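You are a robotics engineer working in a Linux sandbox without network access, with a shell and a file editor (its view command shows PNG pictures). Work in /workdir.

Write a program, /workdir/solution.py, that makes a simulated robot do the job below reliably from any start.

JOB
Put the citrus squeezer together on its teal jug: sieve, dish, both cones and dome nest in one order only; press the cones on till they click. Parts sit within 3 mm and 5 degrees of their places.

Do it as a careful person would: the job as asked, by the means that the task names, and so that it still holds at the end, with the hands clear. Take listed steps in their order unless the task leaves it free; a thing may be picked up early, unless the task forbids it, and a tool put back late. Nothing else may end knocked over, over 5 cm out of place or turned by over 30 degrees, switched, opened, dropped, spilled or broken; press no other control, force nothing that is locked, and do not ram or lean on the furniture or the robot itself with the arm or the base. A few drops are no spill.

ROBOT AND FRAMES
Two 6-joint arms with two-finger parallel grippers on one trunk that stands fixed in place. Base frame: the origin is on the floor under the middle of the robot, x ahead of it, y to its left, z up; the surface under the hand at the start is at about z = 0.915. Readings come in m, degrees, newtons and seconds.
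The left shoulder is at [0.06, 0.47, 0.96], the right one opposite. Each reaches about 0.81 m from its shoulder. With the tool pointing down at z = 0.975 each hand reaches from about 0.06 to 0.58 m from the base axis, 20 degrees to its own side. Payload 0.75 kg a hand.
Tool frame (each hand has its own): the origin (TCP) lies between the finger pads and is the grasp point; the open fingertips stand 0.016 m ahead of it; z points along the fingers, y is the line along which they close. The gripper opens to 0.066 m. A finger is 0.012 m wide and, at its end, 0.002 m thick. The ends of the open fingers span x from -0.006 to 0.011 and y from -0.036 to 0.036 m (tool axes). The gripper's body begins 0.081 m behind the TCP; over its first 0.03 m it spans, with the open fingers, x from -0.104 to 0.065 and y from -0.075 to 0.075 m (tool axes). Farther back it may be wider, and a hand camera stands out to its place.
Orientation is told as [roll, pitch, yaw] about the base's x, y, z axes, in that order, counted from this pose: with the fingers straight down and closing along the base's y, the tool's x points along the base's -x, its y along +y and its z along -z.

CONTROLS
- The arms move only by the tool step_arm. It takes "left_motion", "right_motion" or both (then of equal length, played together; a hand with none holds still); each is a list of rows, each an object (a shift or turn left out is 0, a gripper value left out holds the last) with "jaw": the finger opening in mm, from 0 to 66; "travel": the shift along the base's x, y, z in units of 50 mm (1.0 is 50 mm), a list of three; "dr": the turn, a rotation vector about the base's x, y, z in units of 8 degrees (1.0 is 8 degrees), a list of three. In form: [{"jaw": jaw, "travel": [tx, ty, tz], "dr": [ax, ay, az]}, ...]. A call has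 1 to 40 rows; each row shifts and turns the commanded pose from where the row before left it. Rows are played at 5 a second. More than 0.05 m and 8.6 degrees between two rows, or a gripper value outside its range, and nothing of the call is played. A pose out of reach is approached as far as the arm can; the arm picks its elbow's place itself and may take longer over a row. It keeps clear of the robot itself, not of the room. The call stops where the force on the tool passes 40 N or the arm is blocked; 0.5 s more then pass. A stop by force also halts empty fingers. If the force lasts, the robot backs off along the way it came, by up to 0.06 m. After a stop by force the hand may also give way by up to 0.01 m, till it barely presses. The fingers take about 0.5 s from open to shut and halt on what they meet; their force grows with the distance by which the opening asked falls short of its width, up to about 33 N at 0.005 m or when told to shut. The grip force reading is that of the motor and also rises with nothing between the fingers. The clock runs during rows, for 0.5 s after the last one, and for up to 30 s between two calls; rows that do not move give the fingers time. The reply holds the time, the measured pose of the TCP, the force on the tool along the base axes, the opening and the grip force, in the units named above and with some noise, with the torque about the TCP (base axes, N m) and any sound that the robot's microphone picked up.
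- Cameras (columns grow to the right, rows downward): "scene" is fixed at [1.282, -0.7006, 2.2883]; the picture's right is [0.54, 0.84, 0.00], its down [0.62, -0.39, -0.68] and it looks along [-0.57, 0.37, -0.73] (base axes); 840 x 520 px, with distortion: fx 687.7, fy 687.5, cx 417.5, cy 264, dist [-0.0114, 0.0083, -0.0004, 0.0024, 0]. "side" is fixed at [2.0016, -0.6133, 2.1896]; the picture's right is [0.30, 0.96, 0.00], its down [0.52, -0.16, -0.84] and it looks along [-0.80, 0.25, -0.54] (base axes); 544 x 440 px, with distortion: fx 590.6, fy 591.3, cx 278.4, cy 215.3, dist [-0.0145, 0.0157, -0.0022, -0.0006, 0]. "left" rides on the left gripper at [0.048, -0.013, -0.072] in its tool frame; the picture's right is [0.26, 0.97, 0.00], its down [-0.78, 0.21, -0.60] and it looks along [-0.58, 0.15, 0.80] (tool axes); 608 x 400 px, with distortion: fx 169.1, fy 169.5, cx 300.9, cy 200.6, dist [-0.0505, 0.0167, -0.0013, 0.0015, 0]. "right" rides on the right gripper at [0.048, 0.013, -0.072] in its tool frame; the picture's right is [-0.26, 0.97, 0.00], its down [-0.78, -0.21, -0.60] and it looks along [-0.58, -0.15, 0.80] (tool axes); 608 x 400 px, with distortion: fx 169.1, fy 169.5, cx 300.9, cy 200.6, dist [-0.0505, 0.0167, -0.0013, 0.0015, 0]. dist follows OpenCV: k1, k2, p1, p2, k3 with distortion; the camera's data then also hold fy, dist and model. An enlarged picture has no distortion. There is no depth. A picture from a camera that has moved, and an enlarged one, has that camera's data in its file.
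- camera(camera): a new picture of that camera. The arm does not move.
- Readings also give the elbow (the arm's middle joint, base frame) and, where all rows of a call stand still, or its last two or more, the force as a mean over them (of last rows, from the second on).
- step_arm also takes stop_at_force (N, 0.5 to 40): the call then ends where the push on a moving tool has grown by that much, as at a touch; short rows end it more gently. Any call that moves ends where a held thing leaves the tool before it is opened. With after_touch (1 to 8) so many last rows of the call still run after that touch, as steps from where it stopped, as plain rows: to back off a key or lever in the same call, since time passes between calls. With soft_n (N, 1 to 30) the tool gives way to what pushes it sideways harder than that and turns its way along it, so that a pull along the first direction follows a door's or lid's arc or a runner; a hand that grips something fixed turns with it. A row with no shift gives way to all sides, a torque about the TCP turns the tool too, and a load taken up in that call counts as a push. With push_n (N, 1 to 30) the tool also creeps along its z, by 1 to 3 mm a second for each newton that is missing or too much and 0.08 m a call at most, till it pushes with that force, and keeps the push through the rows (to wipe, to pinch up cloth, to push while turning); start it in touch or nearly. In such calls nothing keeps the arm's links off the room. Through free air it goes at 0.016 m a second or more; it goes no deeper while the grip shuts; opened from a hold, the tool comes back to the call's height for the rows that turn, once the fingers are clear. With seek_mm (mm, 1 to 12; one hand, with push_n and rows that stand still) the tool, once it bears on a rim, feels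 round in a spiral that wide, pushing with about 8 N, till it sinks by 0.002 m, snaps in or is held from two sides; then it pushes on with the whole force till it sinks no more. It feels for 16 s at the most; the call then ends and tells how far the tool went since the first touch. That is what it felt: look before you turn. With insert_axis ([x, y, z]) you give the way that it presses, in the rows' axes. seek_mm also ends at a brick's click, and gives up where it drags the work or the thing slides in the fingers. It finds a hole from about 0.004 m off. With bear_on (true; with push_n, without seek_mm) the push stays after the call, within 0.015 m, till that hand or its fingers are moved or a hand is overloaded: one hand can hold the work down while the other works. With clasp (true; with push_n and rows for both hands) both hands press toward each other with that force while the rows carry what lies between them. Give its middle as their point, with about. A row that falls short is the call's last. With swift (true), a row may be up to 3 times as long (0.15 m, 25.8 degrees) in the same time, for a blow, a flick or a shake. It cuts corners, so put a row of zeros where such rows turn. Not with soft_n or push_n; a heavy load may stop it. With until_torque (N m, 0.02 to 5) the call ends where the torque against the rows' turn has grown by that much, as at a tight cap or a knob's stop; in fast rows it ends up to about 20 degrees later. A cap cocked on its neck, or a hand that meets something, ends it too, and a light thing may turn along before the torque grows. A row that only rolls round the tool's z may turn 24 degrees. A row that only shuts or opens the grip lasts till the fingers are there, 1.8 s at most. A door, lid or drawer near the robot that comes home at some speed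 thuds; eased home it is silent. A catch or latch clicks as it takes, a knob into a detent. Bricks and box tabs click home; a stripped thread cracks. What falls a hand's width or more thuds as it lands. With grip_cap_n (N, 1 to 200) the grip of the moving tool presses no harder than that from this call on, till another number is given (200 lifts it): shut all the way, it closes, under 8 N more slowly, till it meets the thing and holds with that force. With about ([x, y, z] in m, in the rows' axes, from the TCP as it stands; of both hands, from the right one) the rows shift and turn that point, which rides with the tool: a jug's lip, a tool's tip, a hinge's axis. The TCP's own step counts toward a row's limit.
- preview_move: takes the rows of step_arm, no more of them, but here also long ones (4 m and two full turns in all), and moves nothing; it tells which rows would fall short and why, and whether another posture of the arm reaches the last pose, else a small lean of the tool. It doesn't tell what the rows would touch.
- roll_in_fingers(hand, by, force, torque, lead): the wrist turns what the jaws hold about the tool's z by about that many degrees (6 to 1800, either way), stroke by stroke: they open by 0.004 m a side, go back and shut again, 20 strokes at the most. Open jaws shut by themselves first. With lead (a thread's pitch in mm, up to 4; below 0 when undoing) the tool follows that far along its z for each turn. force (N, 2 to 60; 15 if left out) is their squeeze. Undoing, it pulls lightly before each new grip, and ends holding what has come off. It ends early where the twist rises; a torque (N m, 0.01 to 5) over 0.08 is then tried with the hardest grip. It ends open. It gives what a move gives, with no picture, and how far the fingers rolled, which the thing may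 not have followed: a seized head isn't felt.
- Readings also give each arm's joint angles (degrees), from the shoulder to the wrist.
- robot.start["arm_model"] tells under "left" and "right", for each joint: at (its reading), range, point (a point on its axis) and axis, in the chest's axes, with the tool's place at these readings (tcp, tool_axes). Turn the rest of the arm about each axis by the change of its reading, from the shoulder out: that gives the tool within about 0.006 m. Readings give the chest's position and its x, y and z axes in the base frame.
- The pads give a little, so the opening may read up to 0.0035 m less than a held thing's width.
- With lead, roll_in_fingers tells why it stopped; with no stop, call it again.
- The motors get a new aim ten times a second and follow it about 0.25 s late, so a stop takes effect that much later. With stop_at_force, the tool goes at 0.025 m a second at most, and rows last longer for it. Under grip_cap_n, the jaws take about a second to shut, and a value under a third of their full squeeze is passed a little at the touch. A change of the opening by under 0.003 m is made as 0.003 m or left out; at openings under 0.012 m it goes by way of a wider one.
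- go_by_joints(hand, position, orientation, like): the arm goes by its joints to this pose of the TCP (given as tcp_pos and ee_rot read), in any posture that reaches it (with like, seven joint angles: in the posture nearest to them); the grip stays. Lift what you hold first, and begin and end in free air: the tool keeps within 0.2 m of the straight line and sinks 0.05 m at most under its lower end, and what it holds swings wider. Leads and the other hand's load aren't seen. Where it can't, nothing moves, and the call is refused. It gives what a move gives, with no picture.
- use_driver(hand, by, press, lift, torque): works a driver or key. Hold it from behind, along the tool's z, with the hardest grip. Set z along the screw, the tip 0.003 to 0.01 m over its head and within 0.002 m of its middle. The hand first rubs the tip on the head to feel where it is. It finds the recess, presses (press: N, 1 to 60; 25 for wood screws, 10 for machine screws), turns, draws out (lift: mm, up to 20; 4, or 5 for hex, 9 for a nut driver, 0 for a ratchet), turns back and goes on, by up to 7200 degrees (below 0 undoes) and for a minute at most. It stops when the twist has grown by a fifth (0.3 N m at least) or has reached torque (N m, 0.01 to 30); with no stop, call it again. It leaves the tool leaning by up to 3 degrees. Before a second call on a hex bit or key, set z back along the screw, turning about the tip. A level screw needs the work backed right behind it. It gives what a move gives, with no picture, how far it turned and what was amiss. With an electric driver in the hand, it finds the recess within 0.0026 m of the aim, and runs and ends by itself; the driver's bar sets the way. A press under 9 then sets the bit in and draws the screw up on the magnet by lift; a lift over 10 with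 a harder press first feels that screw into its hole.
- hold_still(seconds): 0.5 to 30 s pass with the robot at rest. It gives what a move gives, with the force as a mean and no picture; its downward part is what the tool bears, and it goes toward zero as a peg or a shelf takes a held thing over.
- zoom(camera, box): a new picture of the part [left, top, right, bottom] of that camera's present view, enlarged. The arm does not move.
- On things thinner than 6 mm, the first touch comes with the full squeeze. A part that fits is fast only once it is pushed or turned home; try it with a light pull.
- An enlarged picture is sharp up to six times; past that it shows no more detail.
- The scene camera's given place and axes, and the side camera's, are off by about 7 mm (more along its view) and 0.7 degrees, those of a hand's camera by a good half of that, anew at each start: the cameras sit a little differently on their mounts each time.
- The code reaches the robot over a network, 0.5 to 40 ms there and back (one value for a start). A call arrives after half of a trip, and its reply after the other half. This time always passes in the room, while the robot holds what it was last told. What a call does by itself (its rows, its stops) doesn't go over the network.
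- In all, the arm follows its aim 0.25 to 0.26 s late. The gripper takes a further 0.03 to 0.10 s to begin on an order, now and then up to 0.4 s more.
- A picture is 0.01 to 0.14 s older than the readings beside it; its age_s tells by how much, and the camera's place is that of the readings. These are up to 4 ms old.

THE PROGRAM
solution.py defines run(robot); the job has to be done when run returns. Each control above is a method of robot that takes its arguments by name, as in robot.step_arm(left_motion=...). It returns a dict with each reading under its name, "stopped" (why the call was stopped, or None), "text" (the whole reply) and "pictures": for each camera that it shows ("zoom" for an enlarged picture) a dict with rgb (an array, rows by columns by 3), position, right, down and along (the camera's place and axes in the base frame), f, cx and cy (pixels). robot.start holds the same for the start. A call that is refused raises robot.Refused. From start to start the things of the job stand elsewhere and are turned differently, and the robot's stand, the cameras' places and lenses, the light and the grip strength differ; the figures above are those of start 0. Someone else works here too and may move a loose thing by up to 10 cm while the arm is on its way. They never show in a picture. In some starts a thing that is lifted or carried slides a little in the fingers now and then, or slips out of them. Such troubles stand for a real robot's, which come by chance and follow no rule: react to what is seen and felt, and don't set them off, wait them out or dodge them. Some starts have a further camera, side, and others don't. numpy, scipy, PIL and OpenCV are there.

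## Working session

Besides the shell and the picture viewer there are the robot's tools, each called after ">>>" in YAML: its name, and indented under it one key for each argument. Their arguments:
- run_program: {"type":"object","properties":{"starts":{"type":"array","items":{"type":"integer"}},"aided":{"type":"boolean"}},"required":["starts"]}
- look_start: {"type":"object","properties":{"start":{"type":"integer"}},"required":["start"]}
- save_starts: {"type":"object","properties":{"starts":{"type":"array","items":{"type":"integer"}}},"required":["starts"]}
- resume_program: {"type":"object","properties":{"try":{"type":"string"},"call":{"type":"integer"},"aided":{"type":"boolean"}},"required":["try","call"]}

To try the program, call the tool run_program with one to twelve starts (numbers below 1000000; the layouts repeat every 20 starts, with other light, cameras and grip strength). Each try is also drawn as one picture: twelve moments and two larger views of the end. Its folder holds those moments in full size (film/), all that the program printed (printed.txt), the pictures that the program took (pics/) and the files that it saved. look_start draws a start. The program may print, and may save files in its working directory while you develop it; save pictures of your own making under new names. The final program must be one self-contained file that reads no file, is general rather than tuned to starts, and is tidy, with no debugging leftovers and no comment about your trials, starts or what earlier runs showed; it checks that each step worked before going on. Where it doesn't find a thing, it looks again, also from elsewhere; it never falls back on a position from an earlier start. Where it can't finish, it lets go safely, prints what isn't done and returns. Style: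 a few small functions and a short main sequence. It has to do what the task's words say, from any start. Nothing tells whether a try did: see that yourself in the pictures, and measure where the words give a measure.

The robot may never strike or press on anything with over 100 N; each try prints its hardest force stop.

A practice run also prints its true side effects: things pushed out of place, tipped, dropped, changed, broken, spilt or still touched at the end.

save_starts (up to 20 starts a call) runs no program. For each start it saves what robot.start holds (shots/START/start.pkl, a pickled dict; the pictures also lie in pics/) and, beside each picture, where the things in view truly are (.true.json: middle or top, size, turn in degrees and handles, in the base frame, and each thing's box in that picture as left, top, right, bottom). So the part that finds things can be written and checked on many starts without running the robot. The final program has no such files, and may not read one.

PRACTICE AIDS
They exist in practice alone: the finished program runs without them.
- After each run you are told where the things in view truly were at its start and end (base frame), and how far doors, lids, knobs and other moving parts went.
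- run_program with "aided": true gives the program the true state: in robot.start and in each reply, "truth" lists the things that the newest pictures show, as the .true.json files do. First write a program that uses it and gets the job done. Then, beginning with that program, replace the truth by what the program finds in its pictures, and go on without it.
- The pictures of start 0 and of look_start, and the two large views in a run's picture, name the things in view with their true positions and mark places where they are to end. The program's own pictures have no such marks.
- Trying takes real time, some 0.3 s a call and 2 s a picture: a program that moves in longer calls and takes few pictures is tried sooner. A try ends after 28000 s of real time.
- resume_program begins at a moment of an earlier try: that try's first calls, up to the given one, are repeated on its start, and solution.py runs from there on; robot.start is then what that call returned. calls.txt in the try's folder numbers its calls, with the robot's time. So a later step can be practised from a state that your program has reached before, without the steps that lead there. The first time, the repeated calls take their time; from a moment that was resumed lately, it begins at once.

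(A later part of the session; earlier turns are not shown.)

>>> run_program:
  starts: [12,13,14]
  aided: true

```text
start 12: the program ran to its end; ended at 279 s after 329 calls; force stops 0; side effects: none; picture: runs/018_start12/film.png
truly, at the start (base frame, m): teal squeezer jug middle [0.332, 0.098, 0.938], turned 108.0 degrees; white pulp sieve middle [0.495, -0.152, 0.925], turned 83.0 degrees; orange pip dish middle [0.441, -0.003, 0.929], turned 52.0 degrees; clear dome middle [0.494, 0.211, 0.946], turned -100.0 degrees; green lime cone middle [0.415, -0.148, 0.932], turned -147.0 degrees; yellow lemon cone middle [0.424, 0.313, 0.94], turned 77.0 degrees; lemon middle [0.671, -0.019, 0.98], turned -48.0 degrees; lemon middle [0.678, -0.077, 0.955], turned -73.0 degrees; lemon bowl middle [0.682, -0.076, 0.957], turned -77.0 degrees; lemon middle [0.695, -0.13, 0.978], turned -80.0 degrees
truly, at the end (base frame, m): teal squeezer jug middle [0.331, 0.098, 0.938], turned 107.0 degrees; white pulp sieve middle [0.33, 0.098, 0.964], turned 120.0 degrees; orange pip dish middle [0.33, 0.098, 0.982], turned 66.0 degrees; clear dome middle [0.33, 0.098, 1.013], turned -121.0 degrees; green lime cone middle [0.33, 0.098, 0.991], turned -127.0 degrees; yellow lemon cone middle [0.33, 0.098, 0.999], turned 46.0 degrees; lemon flesh middle [0.633, -0.448, 0.958], slid to 0.0 (shut 0.0, open 0.02); lemon half middle [0.633, -0.448, 0.94], turned -90.0 degrees; shot glass middle [0.66, 0.471, 0.953], turned -70.0 degrees; lemon plate middle [0.65, -0.495, 0.925], turned -90.0 degrees; shot glass middle [0.665, 0.4, 0.953], turned -70.0 degrees
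truly, parts that move: lemon flesh slides from 0 (shut) to 20 (open) mm: 0 at the start, 0 to 0 on the way, 0 at the end
#42 slide sieve [-2.2 -1.1  3. ] 1 deg
#152 slide lime cone [0.3 0.1 3. ] 1 deg

start 13: the program ran to its end; ended at 328 s after 361 calls; force stops 0; side effects: none; picture: runs/018_start13/film.png
truly, at the start (base frame, m): teal squeezer jug middle [0.435, -0.048, 0.938], turned -61.0 degrees; white pulp sieve middle [0.509, -0.184, 0.925], turned -86.0 degrees; orange pip dish middle [0.451, 0.153, 0.929], turned 109.0 degrees; clear dome middle [0.311, 0.097, 0.946], turned -137.0 degrees; green lime cone middle [0.399, -0.195, 0.932], turned 158.0 degrees; yellow lemon cone middle [0.529, 0.049, 0.94], turned 178.0 degrees; lemon middle [0.671, -0.119, 0.98], turned -48.0 degrees; lemon middle [0.678, -0.177, 0.955], turned -73.0 degrees; juicer reamer middle [0.667, 0.073, 0.978], turned -100.0 degrees; lemon bowl middle [0.682, -0.176, 0.957], turned -77.0 degrees; lemon middle [0.695, -0.23, 0.978], turned -80.0 degrees; juicer bowl middle [0.666, 0.073, 0.938], turned -100.0 degrees
truly, at the end (base frame, m): teal squeezer jug middle [0.438, -0.049, 0.938], turned -63.0 degrees; white pulp sieve middle [0.438, -0.048, 0.964], turned -73.0 degrees; orange pip dish middle [0.438, -0.048, 0.982], turned 91.0 degrees; clear dome middle [0.438, -0.048, 1.013], turned -155.0 degrees; green lime cone middle [0.438, -0.048, 0.991], turned 162.0 degrees; yellow lemon cone middle [0.438, -0.048, 0.999], turned 163.0 degrees; lemon flesh middle [0.633, -0.548, 0.958], slid to 0.0 (shut 0.0, open 0.02); lemon half middle [0.633, -0.548, 0.94], turned -90.0 degrees; measuring cup middle [0.661, 0.578, 0.958], turned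 68.0 degrees; shot glass middle [0.66, 0.371, 0.953], turned -70.0 degrees; lemon plate middle [0.65, -0.595, 0.925], turned -90.0 degrees
truly, parts that move: lemon flesh slides from 0 (shut) to 20 (open) mm: 0 at the start, 0 to 0 on the way, 0 at the end
#36 With the sieve: lost sight of the sieve.

start 14: the program ran to its end; ended at 236 s after 263 calls; force stops 0; side effects: none; picture: runs/018_start14/film.png
truly, at the start (base frame, m): teal squeezer jug middle [0.377, 0.247, 0.938], turned 18.0 degrees; white pulp sieve middle [0.473, -0.002, 0.925], turned -133.0 degrees; orange pip dish middle [0.512, 0.256, 0.929], turned -137.0 degrees; clear dome middle [0.338, 0.125, 0.946], turned -138.0 degrees; green lime cone middle [0.386, -0.058, 0.932], turned 176.0 degrees; yellow lemon cone middle [0.396, -0.125, 0.94], turned 164.0 degrees; lemon flesh middle [0.633, -0.448, 0.958], slid to 0.0 (shut 0.0, open 0.02); lemon half middle [0.633, -0.448, 0.94], turned -90.0 degrees; juicer reamer middle [0.667, 0.173, 0.978], turned -100.0 degrees; shot glass middle [0.665, 0.4, 0.953], turned -70.0 degrees; juicer bowl middle [0.666, 0.173, 0.938], turned -100.0 degrees; lemon plate middle [0.65, -0.495, 0.925], turned -90.0 degrees; shot glass middle [0.66, 0.471, 0.953], turned -70.0 degrees
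truly, at the end (base frame, m): teal squeezer jug middle [0.377, 0.247, 0.938], turned 18.0 degrees; white pulp sieve middle [0.377, 0.247, 0.964], turned -117.0 degrees; orange pip dish middle [0.377, 0.248, 0.982], turned -104.0 degrees; clear dome middle [0.377, 0.248, 1.013], turned -136.0 degrees; green lime cone middle [0.377, 0.248, 0.991], turned -165.0 degrees; yellow lemon cone middle [0.377, 0.248, 0.999], turned -169.0 degrees; lemon flesh middle [0.633, -0.448, 0.958], slid to 0.0 (shut 0.0, open 0.02); lemon half middle [0.633, -0.448, 0.94], turned -90.0 degrees; shot glass middle [0.66, 0.471, 0.953], turned -70.0 degrees; shot glass middle [0.665, 0.4, 0.953], turned -70.0 degrees; lemon plate middle [0.65, -0.495, 0.925], turned -90.0 degrees
truly, parts that move: lemon flesh slides from 0 (shut) to 20 (open) mm: 0 at the start, 0 to 0 on the way, 0 at the end
```

```bash
cd /workdir; grep -h 'press\|seated' runs/018_start*/fits.txt | cut -c1-170; grep '^#' runs/018_start12/fits.txt | grep -v 'press\|seated' | cut -c1-125
```

```text
#81   seated sieve [-0.6 -0.6  0.9] [0.3 0.5] true [-1.   0.  -0.5] [0, 0]
#130   seated dish [-0.5 -0.3 -0.5] [1.6 1.1] true [ 0.  -1.   0.5] [0, 0]
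#196   press True w 0.0268 F [0, 9, 2, 4, 17, 19, 22, -6] |F|max 25 moved [ 0.3 -0.2 -2.7]
#265   press True w 0.0388 F [0, 11, 7, 15, 11, 13, 23, 24, -7] |F|max 24 moved [ 0.   0.9 -3.1]
#326   seated dome [0.1 0.4 0.1] [0.3 0.4] true [ 0.   0.  -0.5] [0, 0]
#95   seated sieve [-0.2  0.1  1.1] [-0.8 -0.7] true [ 1.   0.  -0.5] [0, 0]
#145   seated dish [-0.2 -0.6  0.7] [-0.5  0.4] true [0.  0.  0.5] [0, 0]
#204   press True w 0.0266 F [-1, 10, 8, 10, 12, 18, 21, 0] |F|max 22 moved [-0.3  0.2 -2.2]
#303   press True w 0.0367 F [0, 3, 9, 18, 20, 18, 12, 15, -6] |F|max 23 moved [ 0.1 -0.6 -1.4]
#359   seated dome [-0.3  0.7  0. ] [-0.2 -0.3] true [ 0.   0.  -0.5] [0, 0]
#65   seated sieve [ 0.   0.1 -1. ] [ 1.3 -0.4] true [ 0.   1.  -0.5] [0, 0]
#106   seated dish [-0.2 -0.1  1. ] [-0.5  0.7] true [ 0.  -1.   0.5] [0, 0]
#158   press True w 0.0274 F [0, 10, 9, 13, 13, 14, -1] |F|max 15 moved [ 0.4  0.4 -2.1]
#217   press True w 0.0392 F [0, 7, 7, 11, 15, 19, 20, 23, 0] |F|max 23 moved [ 0.7 -0.2 -1.7]
#260   seated dome [-0.3  0.1  0.2] [-1.1 -0.1] true [ 0.   0.  -0.5] [0, 0]
#23 pick sieve right (np.float64(47.74976113394991), 25, 1)
#42 !! slide sieve [-2.2 -1.1  3. ] 1 deg
#42  picked 0.0022 [  9.6 -33.4  25. ] [24.7  1. ]
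#50   gauge sieve [ 0.3 -1.1 31.6] axes [-1.  -2.4] [-0.6 -0.5] true [-1.   0.  30.5] [3, 0] [-8.6, -17.7, -5.0]
#59   gauge sieve [-1.6  0.8 11. ] axes [-0.6 -0.9] [0.2 0.4] true [-2.   1.  11.5] [1, 0] [-5.1, -12.5, -6.4]
#68   gauge sieve [-0.2 -0.6 12.4] axes [-0.6 -0.7] [0.2 0.4] true [ 0.   0.  11.5] [1, 0] [-5.0, -11.1, -5.8]
#76   gauge sieve [-0.5 -0.5  2. ] axes [-0.6 -0.5] [0.3 0.5] true [-1.   0.   1.5] [1, 0] [5.5, 10.0, 3.5]
#78   gauge sieve [-0.5 -0.5  1.4] axes [-0.6 -0.4] [-0.1  0.1] true [-1.   0.   0.5] [1, 0] [1.3, 1.7, 2.3]
#81 pick dish right (np.float64(48.33626090957575), 30, 1)
#102  picked 0.0086 [ 8.5  0.  25.5] [30.8  1. ]
#111   gauge dish [ 3.9  0.3 32.7] axes [-0.4 -0.1] [0.1 0.5] true [ 3.   0.  32.5] [1, 0] [-8.2, -18.1, -6.4]
#119   gauge dish [-0.3  0.5  9.8] axes [0.1 0.4] [0.4 0.5] true [0.  0.  9.5] [0, 0] [5.5, 15.2, 3.1]
#126   gauge dish [-0.4 -0.3 -0.4] axes [0.2 0.6] [-0.7 -0.4] true [ 0.  -1.   0.5] [0, 0] [7.6, 13.2, 4.3]
#127   gauge dish [-0.4 -0.2 -0.6] axes [0.2 0.5] [-1.  -0.5] true [ 0.  -1.   0.5] [0, 0] [7.6, 13.2, 4.3]
#130 pick lime cone right (np.float64(47.137141767413965), 30, 1)
#152 !! slide lime cone [0.3 0.1 3. ] 1 deg
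#152  picked 0.0284 [ 3.8 -0.2 18.9] [30.9  1. ]
#161   gauge lime cone [ 3.6  0.2 47.4] axes [-0.4 -0.7] [0.2 0.2] true [ 2.  0. 48.] [2, 0] [-7.8, -19.0, -6.9]
#169   gauge lime cone [-0.8 -0.4 24.1] axes [0.2 0.8] [0.1 0.1] true [-1. -1. 25.] [1, 0] [4.7, 9.5, 1.5]
#172   gauge lime cone [-0.1  0.4 26. ] axes [-0.1  0.8] [0.2 0.1] true [ 0.  0. 26.] [1, 0] [6.0, 13.7, 4.6]
#175   gauge lime cone [-0.  -0.  18.2] axes [0.2 1. ] [0.1 0. ] true [ 0. -1. 19.] [1, 0] [6.3, 13.6, 3.5]
#185   gauge lime cone [-0.8  1.  -0.1] axes [0.1 1.4] [ 0.  -0.1] true [0. 0. 2.] [1, 0] [6.4, 12.7, 3.8]
#198 pick lemon cone left (np.float64(37.24383044684137), 20, 1)
#222  picked 0.0442 [ 5.3  0.2 20.9] [21.4  1. ]
#230   gauge lemon cone [-1.5 -0.1 58.5] axes [ 0.5 -0.4] [ 0.2 -0.5] true [-1.  0. 59.] [1, 0] [-4.2, 3.2, -5.2]
#236   gauge lemon cone [-0.6  1.6 30.6] axes [ 0.8 -0.9] [-0.  -0.2] true [ 0.  1. 31.] [1, 0] [0.0, 0.2, -2.6]
#240   gauge lemon cone [-0.1 -0.  30.6] axes [ 0.5 -0.8] [ 0.  -0.3] true [ 0.  0. 31.] [0, 0] [6.6, -8.3, 2.4]
#246   gauge lemon cone [ 0.   0.5 24. ] axes [ 0.5 -0.5] [ 0.  -0.2] true [ 0.  0. 24.] [0, 0] [6.5, -8.0, 2.9]
#254   gauge lemon cone [-0.5 -0.7 10. ] axes [-0.   0.5] [-0.  -0.2] true [-1.  0. 10.] [1, 0] [4.7, -7.7, 2.9]
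#267 pick dome left (np.float64(41.078880620266375), 20, 1)
#295  picked 0.0176 [21.6  0.4 64.6] [20.5  1. ]
#303   gauge dome [-2.7 -0.1 66.5] axes [ 0.3 -0.4] [-0.  -0.2] true [-2.   0.  65.5] [1, 0] [5.4, -7.5, 5.8]
#305   gauge dome [ 0.9 -0.  35. ] axes [0.4 0. ] [-0.3 -0.1] true [ 2.   0.  33.5] [1, 0] [8.0, -11.9, 5.7]
#311   gauge dome [ 1.6 -1.2  9.1] axes [-0.6  0.8] [-0.2 -0. ] true [ 1.  -1.   9.5] [1, 0] [0.1, -0.6, -1.2]
#314   gauge dome [ 0.6 -0.3  9.9] axes [-0.5  0.5] [-0.2 -0. ] true [ 0.   0.  10.5] [1, 0] [-3.7, 5.7, -7.2]
#321   gauge dome [ 0.8 -0.3  3.2] axes [-0.6  0.6] [-0.3 -0. ] true [0.  0.  3.5] [1, 0] [4.5, -3.7, 4.6]
#323   gauge dome [0.4 0.1 0. ] axes [-0.5  0.5] [-0.1  0. ] true [0.  0.  0.5] [1, 0] [4.8, -5.1, 5.9]
```

View /workdir/runs/018_start13/film.png

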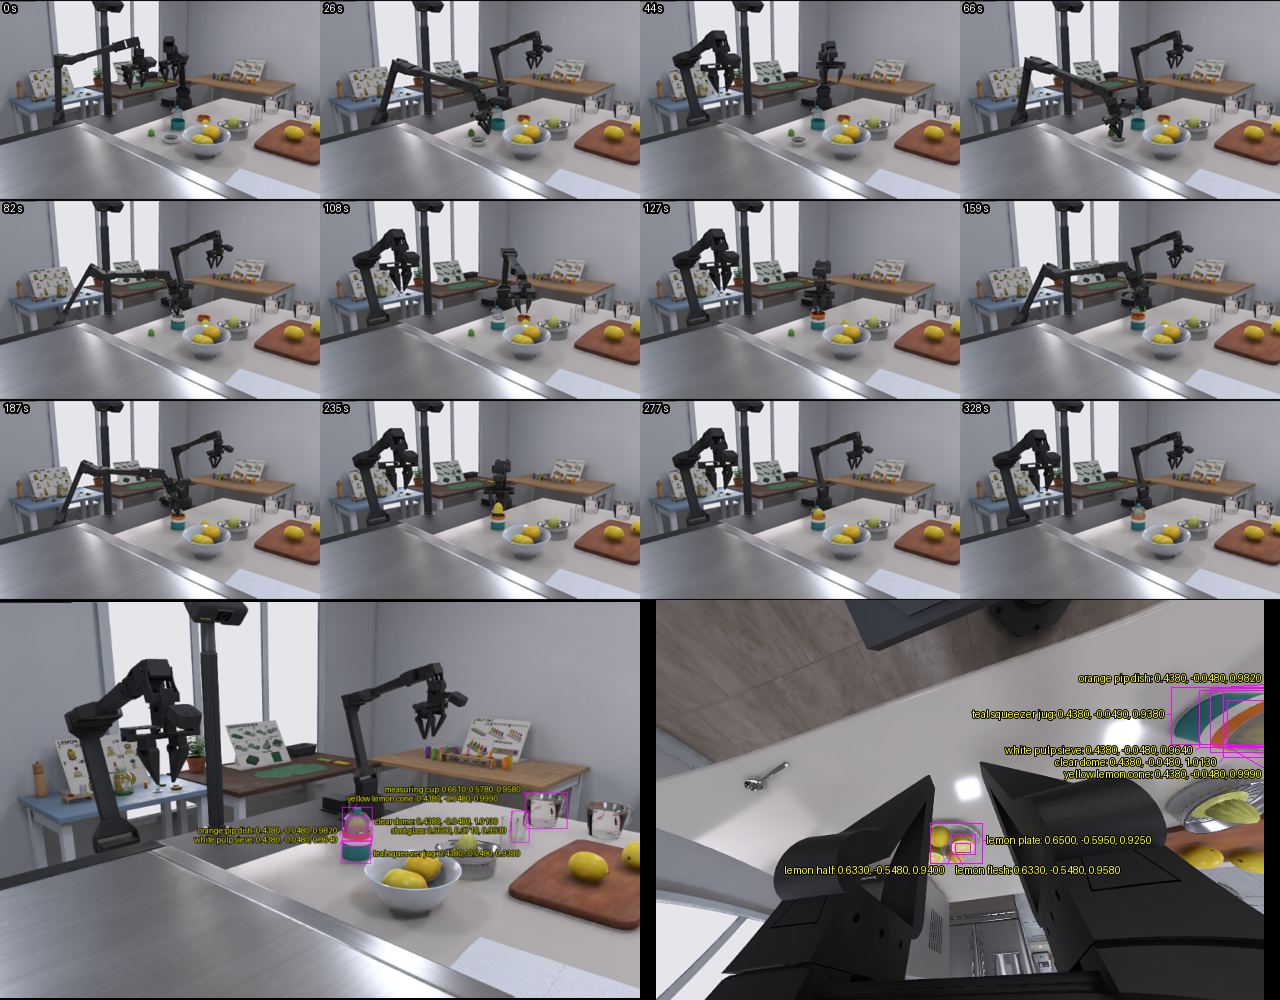

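>>> run_program:
  starts: [0,1,2,3,4,5,6,7,8,9,10,11]
  aided: true

```text
start 0: the program ran to its end; ended at 362 s after 374 calls; force stops 0; side effects: none; picture: runs/019_start0/film.png
truly, at the start (base frame, m): teal squeezer jug middle [0.466, 0.243, 0.938], turned 10.0 degrees; white pulp sieve middle [0.451, -0.158, 0.925], turned 75.0 degrees; orange pip dish middle [0.514, -0.042, 0.929], turned 104.0 degrees; clear dome middle [0.393, 0.076, 0.946], turned 57.0 degrees; green lime cone middle [0.503, 0.082, 0.932], turned 105.0 degrees; yellow lemon cone middle [0.378, 0.239, 0.94], turned -88.0 degrees; lemon flesh middle [0.683, -0.498, 0.958], slid to 0.0 (shut 0.0, open 0.02); lemon half middle [0.683, -0.498, 0.94], turned -90.0 degrees
truly, at the end (base frame, m): teal squeezer jug middle [0.466, 0.243, 0.938], turned 10.0 degrees; white pulp sieve middle [0.466, 0.243, 0.964], turned 152.0 degrees; orange pip dish middle [0.467, 0.244, 0.982], turned 131.0 degrees; clear dome middle [0.466, 0.244, 1.013], turned 78.0 degrees; green lime cone middle [0.467, 0.244, 0.991], turned -179.0 degrees; yellow lemon cone middle [0.467, 0.244, 0.999], turned -81.0 degrees; lemon flesh middle [0.683, -0.498, 0.958], slid to 0.0 (shut 0.0, open 0.02); lemon half middle [0.683, -0.498, 0.94], turned -90.0 degrees
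truly, parts that move: lemon flesh slides from 0 (shut) to 20 (open) mm: 0 at the start, 0 to 0 on the way, 0 at the end
#26 With the sieve: lost sight of the sieve.

start 1: the program ran to its end; ended at 300 s after 356 calls; force stops 0; side effects: none; picture: runs/019_start1/film.png
truly, at the start (base frame, m): teal squeezer jug middle [0.491, -0.036, 0.938], turned -13.0 degrees; white pulp sieve middle [0.41, -0.318, 0.925], turned 63.0 degrees; orange pip dish middle [0.354, 0.038, 0.929], turned -120.0 degrees; clear dome middle [0.503, -0.151, 0.946], turned -1.0 degrees; green lime cone middle [0.412, -0.149, 0.932], turned 36.0 degrees; yellow lemon cone middle [0.41, 0.212, 0.94], turned 120.0 degrees; lemon middle [0.671, -0.17, 0.98], turned -48.0 degrees; lemon middle [0.678, -0.227, 0.955], turned -73.0 degrees; lemon bowl middle [0.682, -0.226, 0.957], turned -77.0 degrees; lemon middle [0.695, -0.28, 0.978], turned -80.0 degrees; juicer reamer middle [0.667, 0.023, 0.978], turned -100.0 degrees
truly, at the end (base frame, m): teal squeezer jug middle [0.493, -0.036, 0.938], turned -12.0 degrees; white pulp sieve middle [0.492, -0.037, 0.964], turned 80.0 degrees; orange pip dish middle [0.491, -0.037, 0.982], turned -136.0 degrees; clear dome middle [0.491, -0.037, 1.013], turned 8.0 degrees; green lime cone middle [0.491, -0.037, 0.991], turned 37.0 degrees; yellow lemon cone middle [0.491, -0.037, 0.999], turned 110.0 degrees; lemon flesh middle [0.633, -0.598, 0.958], slid to 0.0 (shut 0.0, open 0.02); measuring cup middle [0.661, 0.528, 0.958], turned 68.0 degrees; lemon half middle [0.633, -0.598, 0.94], turned -90.0 degrees
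truly, parts that move: lemon flesh slides from 0 (shut) to 20 (open) mm: 0 at the start, 0 to 0 on the way, 0 at the end
#214 With the lemon cone: lost sight of the lemon cone.

start 2: the program ran to its end; ended at 292 s after 333 calls; force stops 0; side effects: none; picture: runs/019_start2/film.png
truly, at the start (base frame, m): teal squeezer jug middle [0.453, -0.054, 0.938], turned -167.0 degrees; white pulp sieve middle [0.489, -0.246, 0.925], turned -71.0 degrees; orange pip dish middle [0.506, 0.124, 0.929], turned 106.0 degrees; clear dome middle [0.385, -0.193, 0.946], turned 97.0 degrees; green lime cone middle [0.343, -0.09, 0.932], turned 151.0 degrees; yellow lemon cone middle [0.379, 0.111, 0.94], turned -67.0 degrees; lemon middle [0.671, -0.17, 0.98], turned -48.0 degrees; lemon middle [0.678, -0.227, 0.955], turned -73.0 degrees; lemon bowl middle [0.682, -0.226, 0.957], turned -77.0 degrees; lemon middle [0.695, -0.28, 0.978], turned -80.0 degrees
truly, at the end (base frame, m): teal squeezer jug middle [0.453, -0.052, 0.938], turned -166.0 degrees; white pulp sieve middle [0.452, -0.053, 0.964], turned -49.0 degrees; orange pip dish middle [0.452, -0.052, 0.982], turned 84.0 degrees; clear dome middle [0.452, -0.052, 1.013], turned 105.0 degrees; green lime cone middle [0.452, -0.052, 0.991], turned -143.0 degrees; yellow lemon cone middle [0.452, -0.052, 0.999], turned -81.0 degrees; lemon flesh middle [0.633, -0.598, 0.958], slid to 0.0 (shut 0.0, open 0.02); lemon half middle [0.633, -0.598, 0.94], turned -90.0 degrees; measuring cup middle [0.661, 0.528, 0.958], turned 68.0 degrees
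truly, parts that move: lemon flesh slides from 0 (shut) to 20 (open) mm: 0 at the start, 0 to 0 on the way, 0 at the end
#88 With the dish: lost sight of the dish.

start 3: the program ran to its end; ended at 324 s after 349 calls; force stops 0; side effects: none; picture: runs/019_start3/film.png
truly, at the start (base frame, m): teal squeezer jug middle [0.39, -0.21, 0.938], turned 22.0 degrees; white pulp sieve middle [0.36, -0.396, 0.925], turned 149.0 degrees; orange pip dish middle [0.532, 0.017, 0.929], turned 150.0 degrees; clear dome middle [0.381, -0.1, 0.946], turned 174.0 degrees; green lime cone middle [0.425, -0.018, 0.932], turned 1.0 degrees; yellow lemon cone middle [0.514, -0.169, 0.94], turned 113.0 degrees; lemon middle [0.671, -0.32, 0.98], turned -48.0 degrees; lemon middle [0.678, -0.377, 0.955], turned -73.0 degrees; lemon bowl middle [0.682, -0.376, 0.957], turned -77.0 degrees; juicer reamer middle [0.667, -0.127, 0.978], turned -100.0 degrees; juicer bowl middle [0.666, -0.127, 0.938], turned -100.0 degrees; shot glass middle [0.665, 0.1, 0.953], turned -70.0 degrees; lemon middle [0.695, -0.43, 0.978], turned -80.0 degrees; shot glass middle [0.66, 0.171, 0.953], turned -70.0 degrees
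truly, at the end (base frame, m): teal squeezer jug middle [0.389, -0.21, 0.938], turned 22.0 degrees; white pulp sieve middle [0.389, -0.211, 0.964], turned 175.0 degrees; orange pip dish middle [0.389, -0.211, 0.982], turned 124.0 degrees; clear dome middle [0.389, -0.211, 1.013], turned -152.0 degrees; green lime cone middle [0.389, -0.211, 0.991], turned -3.0 degrees; yellow lemon cone middle [0.389, -0.211, 0.999], turned 111.0 degrees; measuring cup middle [0.661, 0.378, 0.958], turned 68.0 degrees; lemon middle [0.695, -0.43, 0.978], turned -80.0 degrees; lemon middle [0.671, -0.32, 0.98], turned -48.0 degrees; lemon middle [0.678, -0.377, 0.955], turned -73.0 degrees; lemon bowl middle [0.682, -0.376, 0.957], turned -77.0 degrees
#56 slide sieve [ 1.6  1.7 -0.7] 7 deg
#218 With the lemon cone: lost sight of the lemon cone.

start 4: the program ran to its end; ended at 451 s after 441 calls; force stops 0; side effects: none; picture: runs/019_start4/film.png
truly, at the start (base frame, m): teal squeezer jug middle [0.451, -0.214, 0.938], turned -117.0 degrees; white pulp sieve middle [0.519, -0.05, 0.925], turned -62.0 degrees; orange pip dish middle [0.407, 0.192, 0.929], turned 1.0 degrees; clear dome middle [0.511, 0.242, 0.946], turned 50.0 degrees; green lime cone middle [0.407, -0.105, 0.932], turned -16.0 degrees; yellow lemon cone middle [0.414, -0.03, 0.94], turned 141.0 degrees
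truly, at the end (base frame, m): teal squeezer jug middle [0.452, -0.214, 0.938], turned -117.0 degrees; white pulp sieve middle [0.452, -0.213, 0.964], turned -84.0 degrees; orange pip dish middle [0.453, -0.212, 0.982], turned -42.0 degrees; clear dome middle [0.453, -0.212, 1.013], turned -6.0 degrees; green lime cone middle [0.453, -0.212, 0.991], turned -16.0 degrees; yellow lemon cone middle [0.453, -0.212, 0.999], turned 121.0 degrees; lemon flesh middle [0.683, -0.498, 0.958], slid to 0.0 (shut 0.0, open 0.02); lemon half middle [0.683, -0.498, 0.94], turned -90.0 degrees
truly, parts that move: lemon flesh slides from 0 (shut) to 20 (open) mm: 0 at the start, 0 to 0 on the way, 0 at the end
#24 With the sieve: lost sight of the sieve.

start 5: the program ran to its end; ended at 418 s after 427 calls; force stops 1, the hardest at 47 N; side effects: none; picture: runs/019_start5/film.png
truly, at the start (base frame, m): teal squeezer jug middle [0.333, -0.159, 0.938], turned -19.0 degrees; white pulp sieve middle [0.458, -0.11, 0.925], turned 114.0 degrees; orange pip dish middle [0.486, 0.1, 0.929], turned -47.0 degrees; clear dome middle [0.337, -0.024, 0.946], turned -101.0 degrees; green lime cone middle [0.455, 0.211, 0.932], turned -177.0 degrees; yellow lemon cone middle [0.384, 0.08, 0.94], turned -115.0 degrees; juicer reamer middle [0.667, 0.073, 0.978], turned -100.0 degrees; lemon middle [0.671, -0.12, 0.98], turned -48.0 degrees; juicer bowl middle [0.666, 0.073, 0.938], turned -100.0 degrees
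truly, at the end (base frame, m): teal squeezer jug middle [0.332, -0.158, 0.938], turned -19.0 degrees; white pulp sieve middle [0.331, -0.158, 0.964], turned 120.0 degrees; orange pip dish middle [0.33, -0.158, 0.982], turned -114.0 degrees; clear dome middle [0.33, -0.158, 1.013], turned -67.0 degrees; green lime cone middle [0.33, -0.158, 0.991], turned 120.0 degrees; yellow lemon cone middle [0.33, -0.158, 0.999], turned -111.0 degrees; lemon flesh middle [0.633, -0.548, 0.958], slid to 0.0 (shut 0.0, open 0.02); lemon half middle [0.633, -0.548, 0.94], turned -90.0 degrees; measuring cup middle [0.661, 0.578, 0.958], turned 68.0 degrees; shot glass middle [0.66, 0.371, 0.953], turned -70.0 degrees; lemon plate middle [0.65, -0.595, 0.925], turned -90.0 degrees
truly, parts that move: lemon flesh slides from 0 (shut) to 20 (open) mm: 0 at the start, 0 to 0 on the way, 0 at the end
#182 With the lime cone: stopped in row 2 (left hand): the force on the tool passed its limit at 47 N (the readings are from after the

start 6: the program ran to its end; ended at 366 s after 390 calls; force stops 0; side effects: none; picture: runs/019_start6/film.png
truly, at the start (base frame, m): teal squeezer jug middle [0.399, -0.181, 0.938], turned -56.0 degrees; white pulp sieve middle [0.515, -0.066, 0.925], turned -154.0 degrees; orange pip dish middle [0.491, 0.172, 0.929], turned -3.0 degrees; clear dome middle [0.383, 0.06, 0.946], turned -151.0 degrees; green lime cone middle [0.503, 0.019, 0.932], turned -79.0 degrees; yellow lemon cone middle [0.497, 0.284, 0.94], turned -8.0 degrees
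truly, at the end (base frame, m): teal squeezer jug middle [0.399, -0.18, 0.938], turned -55.0 degrees; white pulp sieve middle [0.398, -0.18, 0.964], turned -172.0 degrees; orange pip dish middle [0.398, -0.18, 0.982], turned 1.0 degrees; clear dome middle [0.398, -0.18, 1.013], turned -169.0 degrees; green lime cone middle [0.398, -0.18, 0.991], turned -101.0 degrees; yellow lemon cone middle [0.398, -0.18, 0.999], turned 10.0 degrees; lemon flesh middle [0.683, -0.498, 0.958], slid to 0.0 (shut 0.0, open 0.02); lemon half middle [0.683, -0.498, 0.94], turned -90.0 degrees
truly, parts that move: lemon flesh slides from 0 (shut) to 20 (open) mm: 0 at the start, 0 to 0 on the way, 0 at the end

start 7: the program ran to its end; ended at 320 s after 354 calls; force stops 0; side effects: none; picture: runs/019_start7/film.png
truly, at the start (base frame, m): teal squeezer jug middle [0.358, 0.189, 0.938], turned 153.0 degrees; white pulp sieve middle [0.369, -0.078, 0.925], turned -18.0 degrees; orange pip dish middle [0.571, 0.224, 0.929], turned -65.0 degrees; clear dome middle [0.4, 0.054, 0.946], turned -28.0 degrees; green lime cone middle [0.487, 0.109, 0.932], turned 164.0 degrees; yellow lemon cone middle [0.482, -0.058, 0.94], turned 113.0 degrees; lemon flesh middle [0.683, -0.498, 0.958], slid to 0.0 (shut 0.0, open 0.02); lemon half middle [0.683, -0.498, 0.94], turned -90.0 degrees
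truly, at the end (base frame, m): teal squeezer jug middle [0.359, 0.188, 0.938], turned 152.0 degrees; white pulp sieve middle [0.359, 0.187, 0.964], turned -12.0 degrees; orange pip dish middle [0.359, 0.186, 0.982], turned -84.0 degrees; clear dome middle [0.359, 0.187, 1.013], turned -67.0 degrees; green lime cone middle [0.359, 0.186, 0.991], turned -139.0 degrees; yellow lemon cone middle [0.359, 0.186, 0.999], turned 79.0 degrees; lemon flesh middle [0.683, -0.498, 0.958], slid to 0.0 (shut 0.0, open 0.02); lemon half middle [0.683, -0.498, 0.94], turned -90.0 degrees
truly, parts that move: lemon flesh slides from 0 (shut) to 20 (open) mm: 0 at the start, 0 to 0 on the way, 0 at the end

start 8: the program ran to its end; ended at 356 s after 376 calls; force stops 0; side effects: none; picture: runs/019_start8/film.png
truly, at the start (base frame, m): teal squeezer jug middle [0.486, -0.069, 0.938], turned 107.0 degrees; white pulp sieve middle [0.448, -0.249, 0.925], turned -74.0 degrees; orange pip dish middle [0.456, 0.083, 0.929], turned -43.0 degrees; clear dome middle [0.342, -0.051, 0.946], turned -140.0 degrees; green lime cone middle [0.31, -0.171, 0.932], turned -72.0 degrees; yellow lemon cone middle [0.361, 0.12, 0.94], turned 115.0 degrees; juicer reamer middle [0.667, 0.073, 0.978], turned -100.0 degrees; lemon middle [0.671, -0.12, 0.98], turned -48.0 degrees; juicer bowl middle [0.666, 0.073, 0.938], turned -100.0 degrees
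truly, at the end (base frame, m): teal squeezer jug middle [0.488, -0.069, 0.938], turned 107.0 degrees; white pulp sieve middle [0.488, -0.069, 0.964], turned -63.0 degrees; orange pip dish middle [0.487, -0.068, 0.982], turned -44.0 degrees; clear dome middle [0.487, -0.068, 1.013], turned -159.0 degrees; green lime cone middle [0.487, -0.068, 0.991], turned -79.0 degrees; yellow lemon cone middle [0.487, -0.068, 0.999], turned 114.0 degrees; lemon flesh middle [0.633, -0.548, 0.958], slid to 0.0 (shut 0.0, open 0.02); lemon half middle [0.633, -0.548, 0.94], turned -90.0 degrees; measuring cup middle [0.661, 0.578, 0.958], turned 68.0 degrees; shot glass middle [0.66, 0.371, 0.953], turned -70.0 degrees; lemon plate middle [0.65, -0.595, 0.925], turned -90.0 degrees
truly, parts that move: lemon flesh slides from 0 (shut) to 20 (open) mm: 0 at the start, 0 to 0 on the way, 0 at the end
#75 With the dish: lost sight of the dish.

start 9: the program ran to its end; ended at 322 s after 373 calls; force stops 0; side effects: none; picture: runs/019_start9/film.png
truly, at the start (base frame, m): teal squeezer jug middle [0.475, 0.102, 0.938], turned -53.0 degrees; white pulp sieve middle [0.551, -0.017, 0.925], turned 180.0 degrees; orange pip dish middle [0.482, 0.276, 0.929], turned 161.0 degrees; clear dome middle [0.347, 0.072, 0.946], turned -37.0 degrees; green lime cone middle [0.414, -0.141, 0.932], turned -171.0 degrees; yellow lemon cone middle [0.379, 0.206, 0.94], turned -63.0 degrees
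truly, at the end (base frame, m): teal squeezer jug middle [0.476, 0.101, 0.938], turned -54.0 degrees; white pulp sieve middle [0.477, 0.101, 0.964], turned -163.0 degrees; orange pip dish middle [0.476, 0.101, 0.982], turned 148.0 degrees; clear dome middle [0.476, 0.1, 1.013], turned -24.0 degrees; green lime cone middle [0.476, 0.101, 0.991], turned -158.0 degrees; yellow lemon cone middle [0.476, 0.101, 0.999], turned -63.0 degrees; lemon flesh middle [0.683, -0.448, 0.958], slid to 0.0 (shut 0.0, open 0.02); lemon half middle [0.683, -0.448, 0.94], turned -90.0 degrees
truly, parts that move: lemon flesh slides from 0 (shut) to 20 (open) mm: 0 at the start, 0 to 0 on the way, 0 at the end

start 10: the program ran to its end; ended at 287 s after 319 calls; force stops 0; side effects: none; picture: runs/019_start10/film.png
truly, at the start (base frame, m): teal squeezer jug middle [0.369, -0.154, 0.938], turned -75.0 degrees; white pulp sieve middle [0.486, -0.226, 0.925], turned 161.0 degrees; orange pip dish middle [0.465, 0.103, 0.929], turned 149.0 degrees; clear dome middle [0.331, 0.001, 0.946], turned -69.0 degrees; green lime cone middle [0.464, -0.112, 0.932], turned 165.0 degrees; yellow lemon cone middle [0.518, -0.022, 0.94], turned -22.0 degrees; lemon middle [0.671, -0.219, 0.98], turned -48.0 degrees; juicer reamer middle [0.667, -0.027, 0.978], turned -100.0 degrees; juicer bowl middle [0.666, -0.027, 0.938], turned -100.0 degrees; lemon middle [0.678, -0.277, 0.955], turned -73.0 degrees; shot glass middle [0.665, 0.2, 0.953], turned -70.0 degrees; lemon bowl middle [0.682, -0.276, 0.957], turned -77.0 degrees
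truly, at the end (base frame, m): teal squeezer jug middle [0.369, -0.154, 0.938], turned -75.0 degrees; white pulp sieve middle [0.369, -0.154, 0.964], turned 180.0 degrees; orange pip dish middle [0.368, -0.153, 0.982], turned 89.0 degrees; clear dome middle [0.368, -0.152, 1.013], turned -68.0 degrees; green lime cone middle [0.368, -0.153, 0.991], turned 109.0 degrees; yellow lemon cone middle [0.368, -0.153, 0.999], turned -22.0 degrees; measuring cup middle [0.661, 0.478, 0.958], turned 68.0 degrees; lemon flesh middle [0.633, -0.648, 0.958], slid to 0.0 (shut 0.0, open 0.02); lemon half middle [0.633, -0.648, 0.94], turned -90.0 degrees
truly, parts that move: lemon flesh slides from 0 (shut) to 20 (open) mm: 0 at the start, 0 to 0 on the way, 0 at the end

start 11: the program ran to its end; ended at 364 s after 397 calls; force stops 0; side effects: none; picture: runs/019_start11/film.png
truly, at the start (base frame, m): teal squeezer jug middle [0.479, -0.183, 0.938], turned -37.0 degrees; white pulp sieve middle [0.463, -0.318, 0.925], turned 8.0 degrees; orange pip dish middle [0.496, 0.113, 0.929], turned -124.0 degrees; clear dome middle [0.359, -0.163, 0.946], turned 33.0 degrees; green lime cone middle [0.47, -0.054, 0.932], turned -4.0 degrees; yellow lemon cone middle [0.349, -0.277, 0.94], turned -85.0 degrees; lemon middle [0.671, -0.219, 0.98], turned -48.0 degrees; juicer reamer middle [0.667, -0.027, 0.978], turned -100.0 degrees; lemon middle [0.678, -0.277, 0.955], turned -73.0 degrees; shot glass middle [0.665, 0.2, 0.953], turned -70.0 degrees; lemon bowl middle [0.682, -0.276, 0.957], turned -77.0 degrees; juicer bowl middle [0.666, -0.027, 0.938], turned -100.0 degrees
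truly, at the end (base frame, m): teal squeezer jug middle [0.479, -0.184, 0.938], turned -37.0 degrees; white pulp sieve middle [0.478, -0.185, 0.964], turned 21.0 degrees; orange pip dish middle [0.478, -0.185, 0.982], turned -165.0 degrees; clear dome middle [0.478, -0.186, 1.013], turned 23.0 degrees; green lime cone middle [0.478, -0.185, 0.991], turned 48.0 degrees; yellow lemon cone middle [0.478, -0.185, 0.999], turned -85.0 degrees; measuring cup middle [0.661, 0.478, 0.958], turned 68.0 degrees; lemon flesh middle [0.633, -0.648, 0.958], slid to 0.0 (shut 0.0, open 0.02); lemon half middle [0.633, -0.648, 0.94], turned -90.0 degrees
truly, parts that move: lemon flesh slides from 0 (shut) to 20 (open) mm: 0 at the start, 0 to 0 on the way, 0 at the end
#23 With the sieve: lost sight of the sieve.
#363 slide dome [-0.1  0.2 -3.6] 1 deg
#386 slide dome [-0.6 -0.5 -0.5] 5 deg
```

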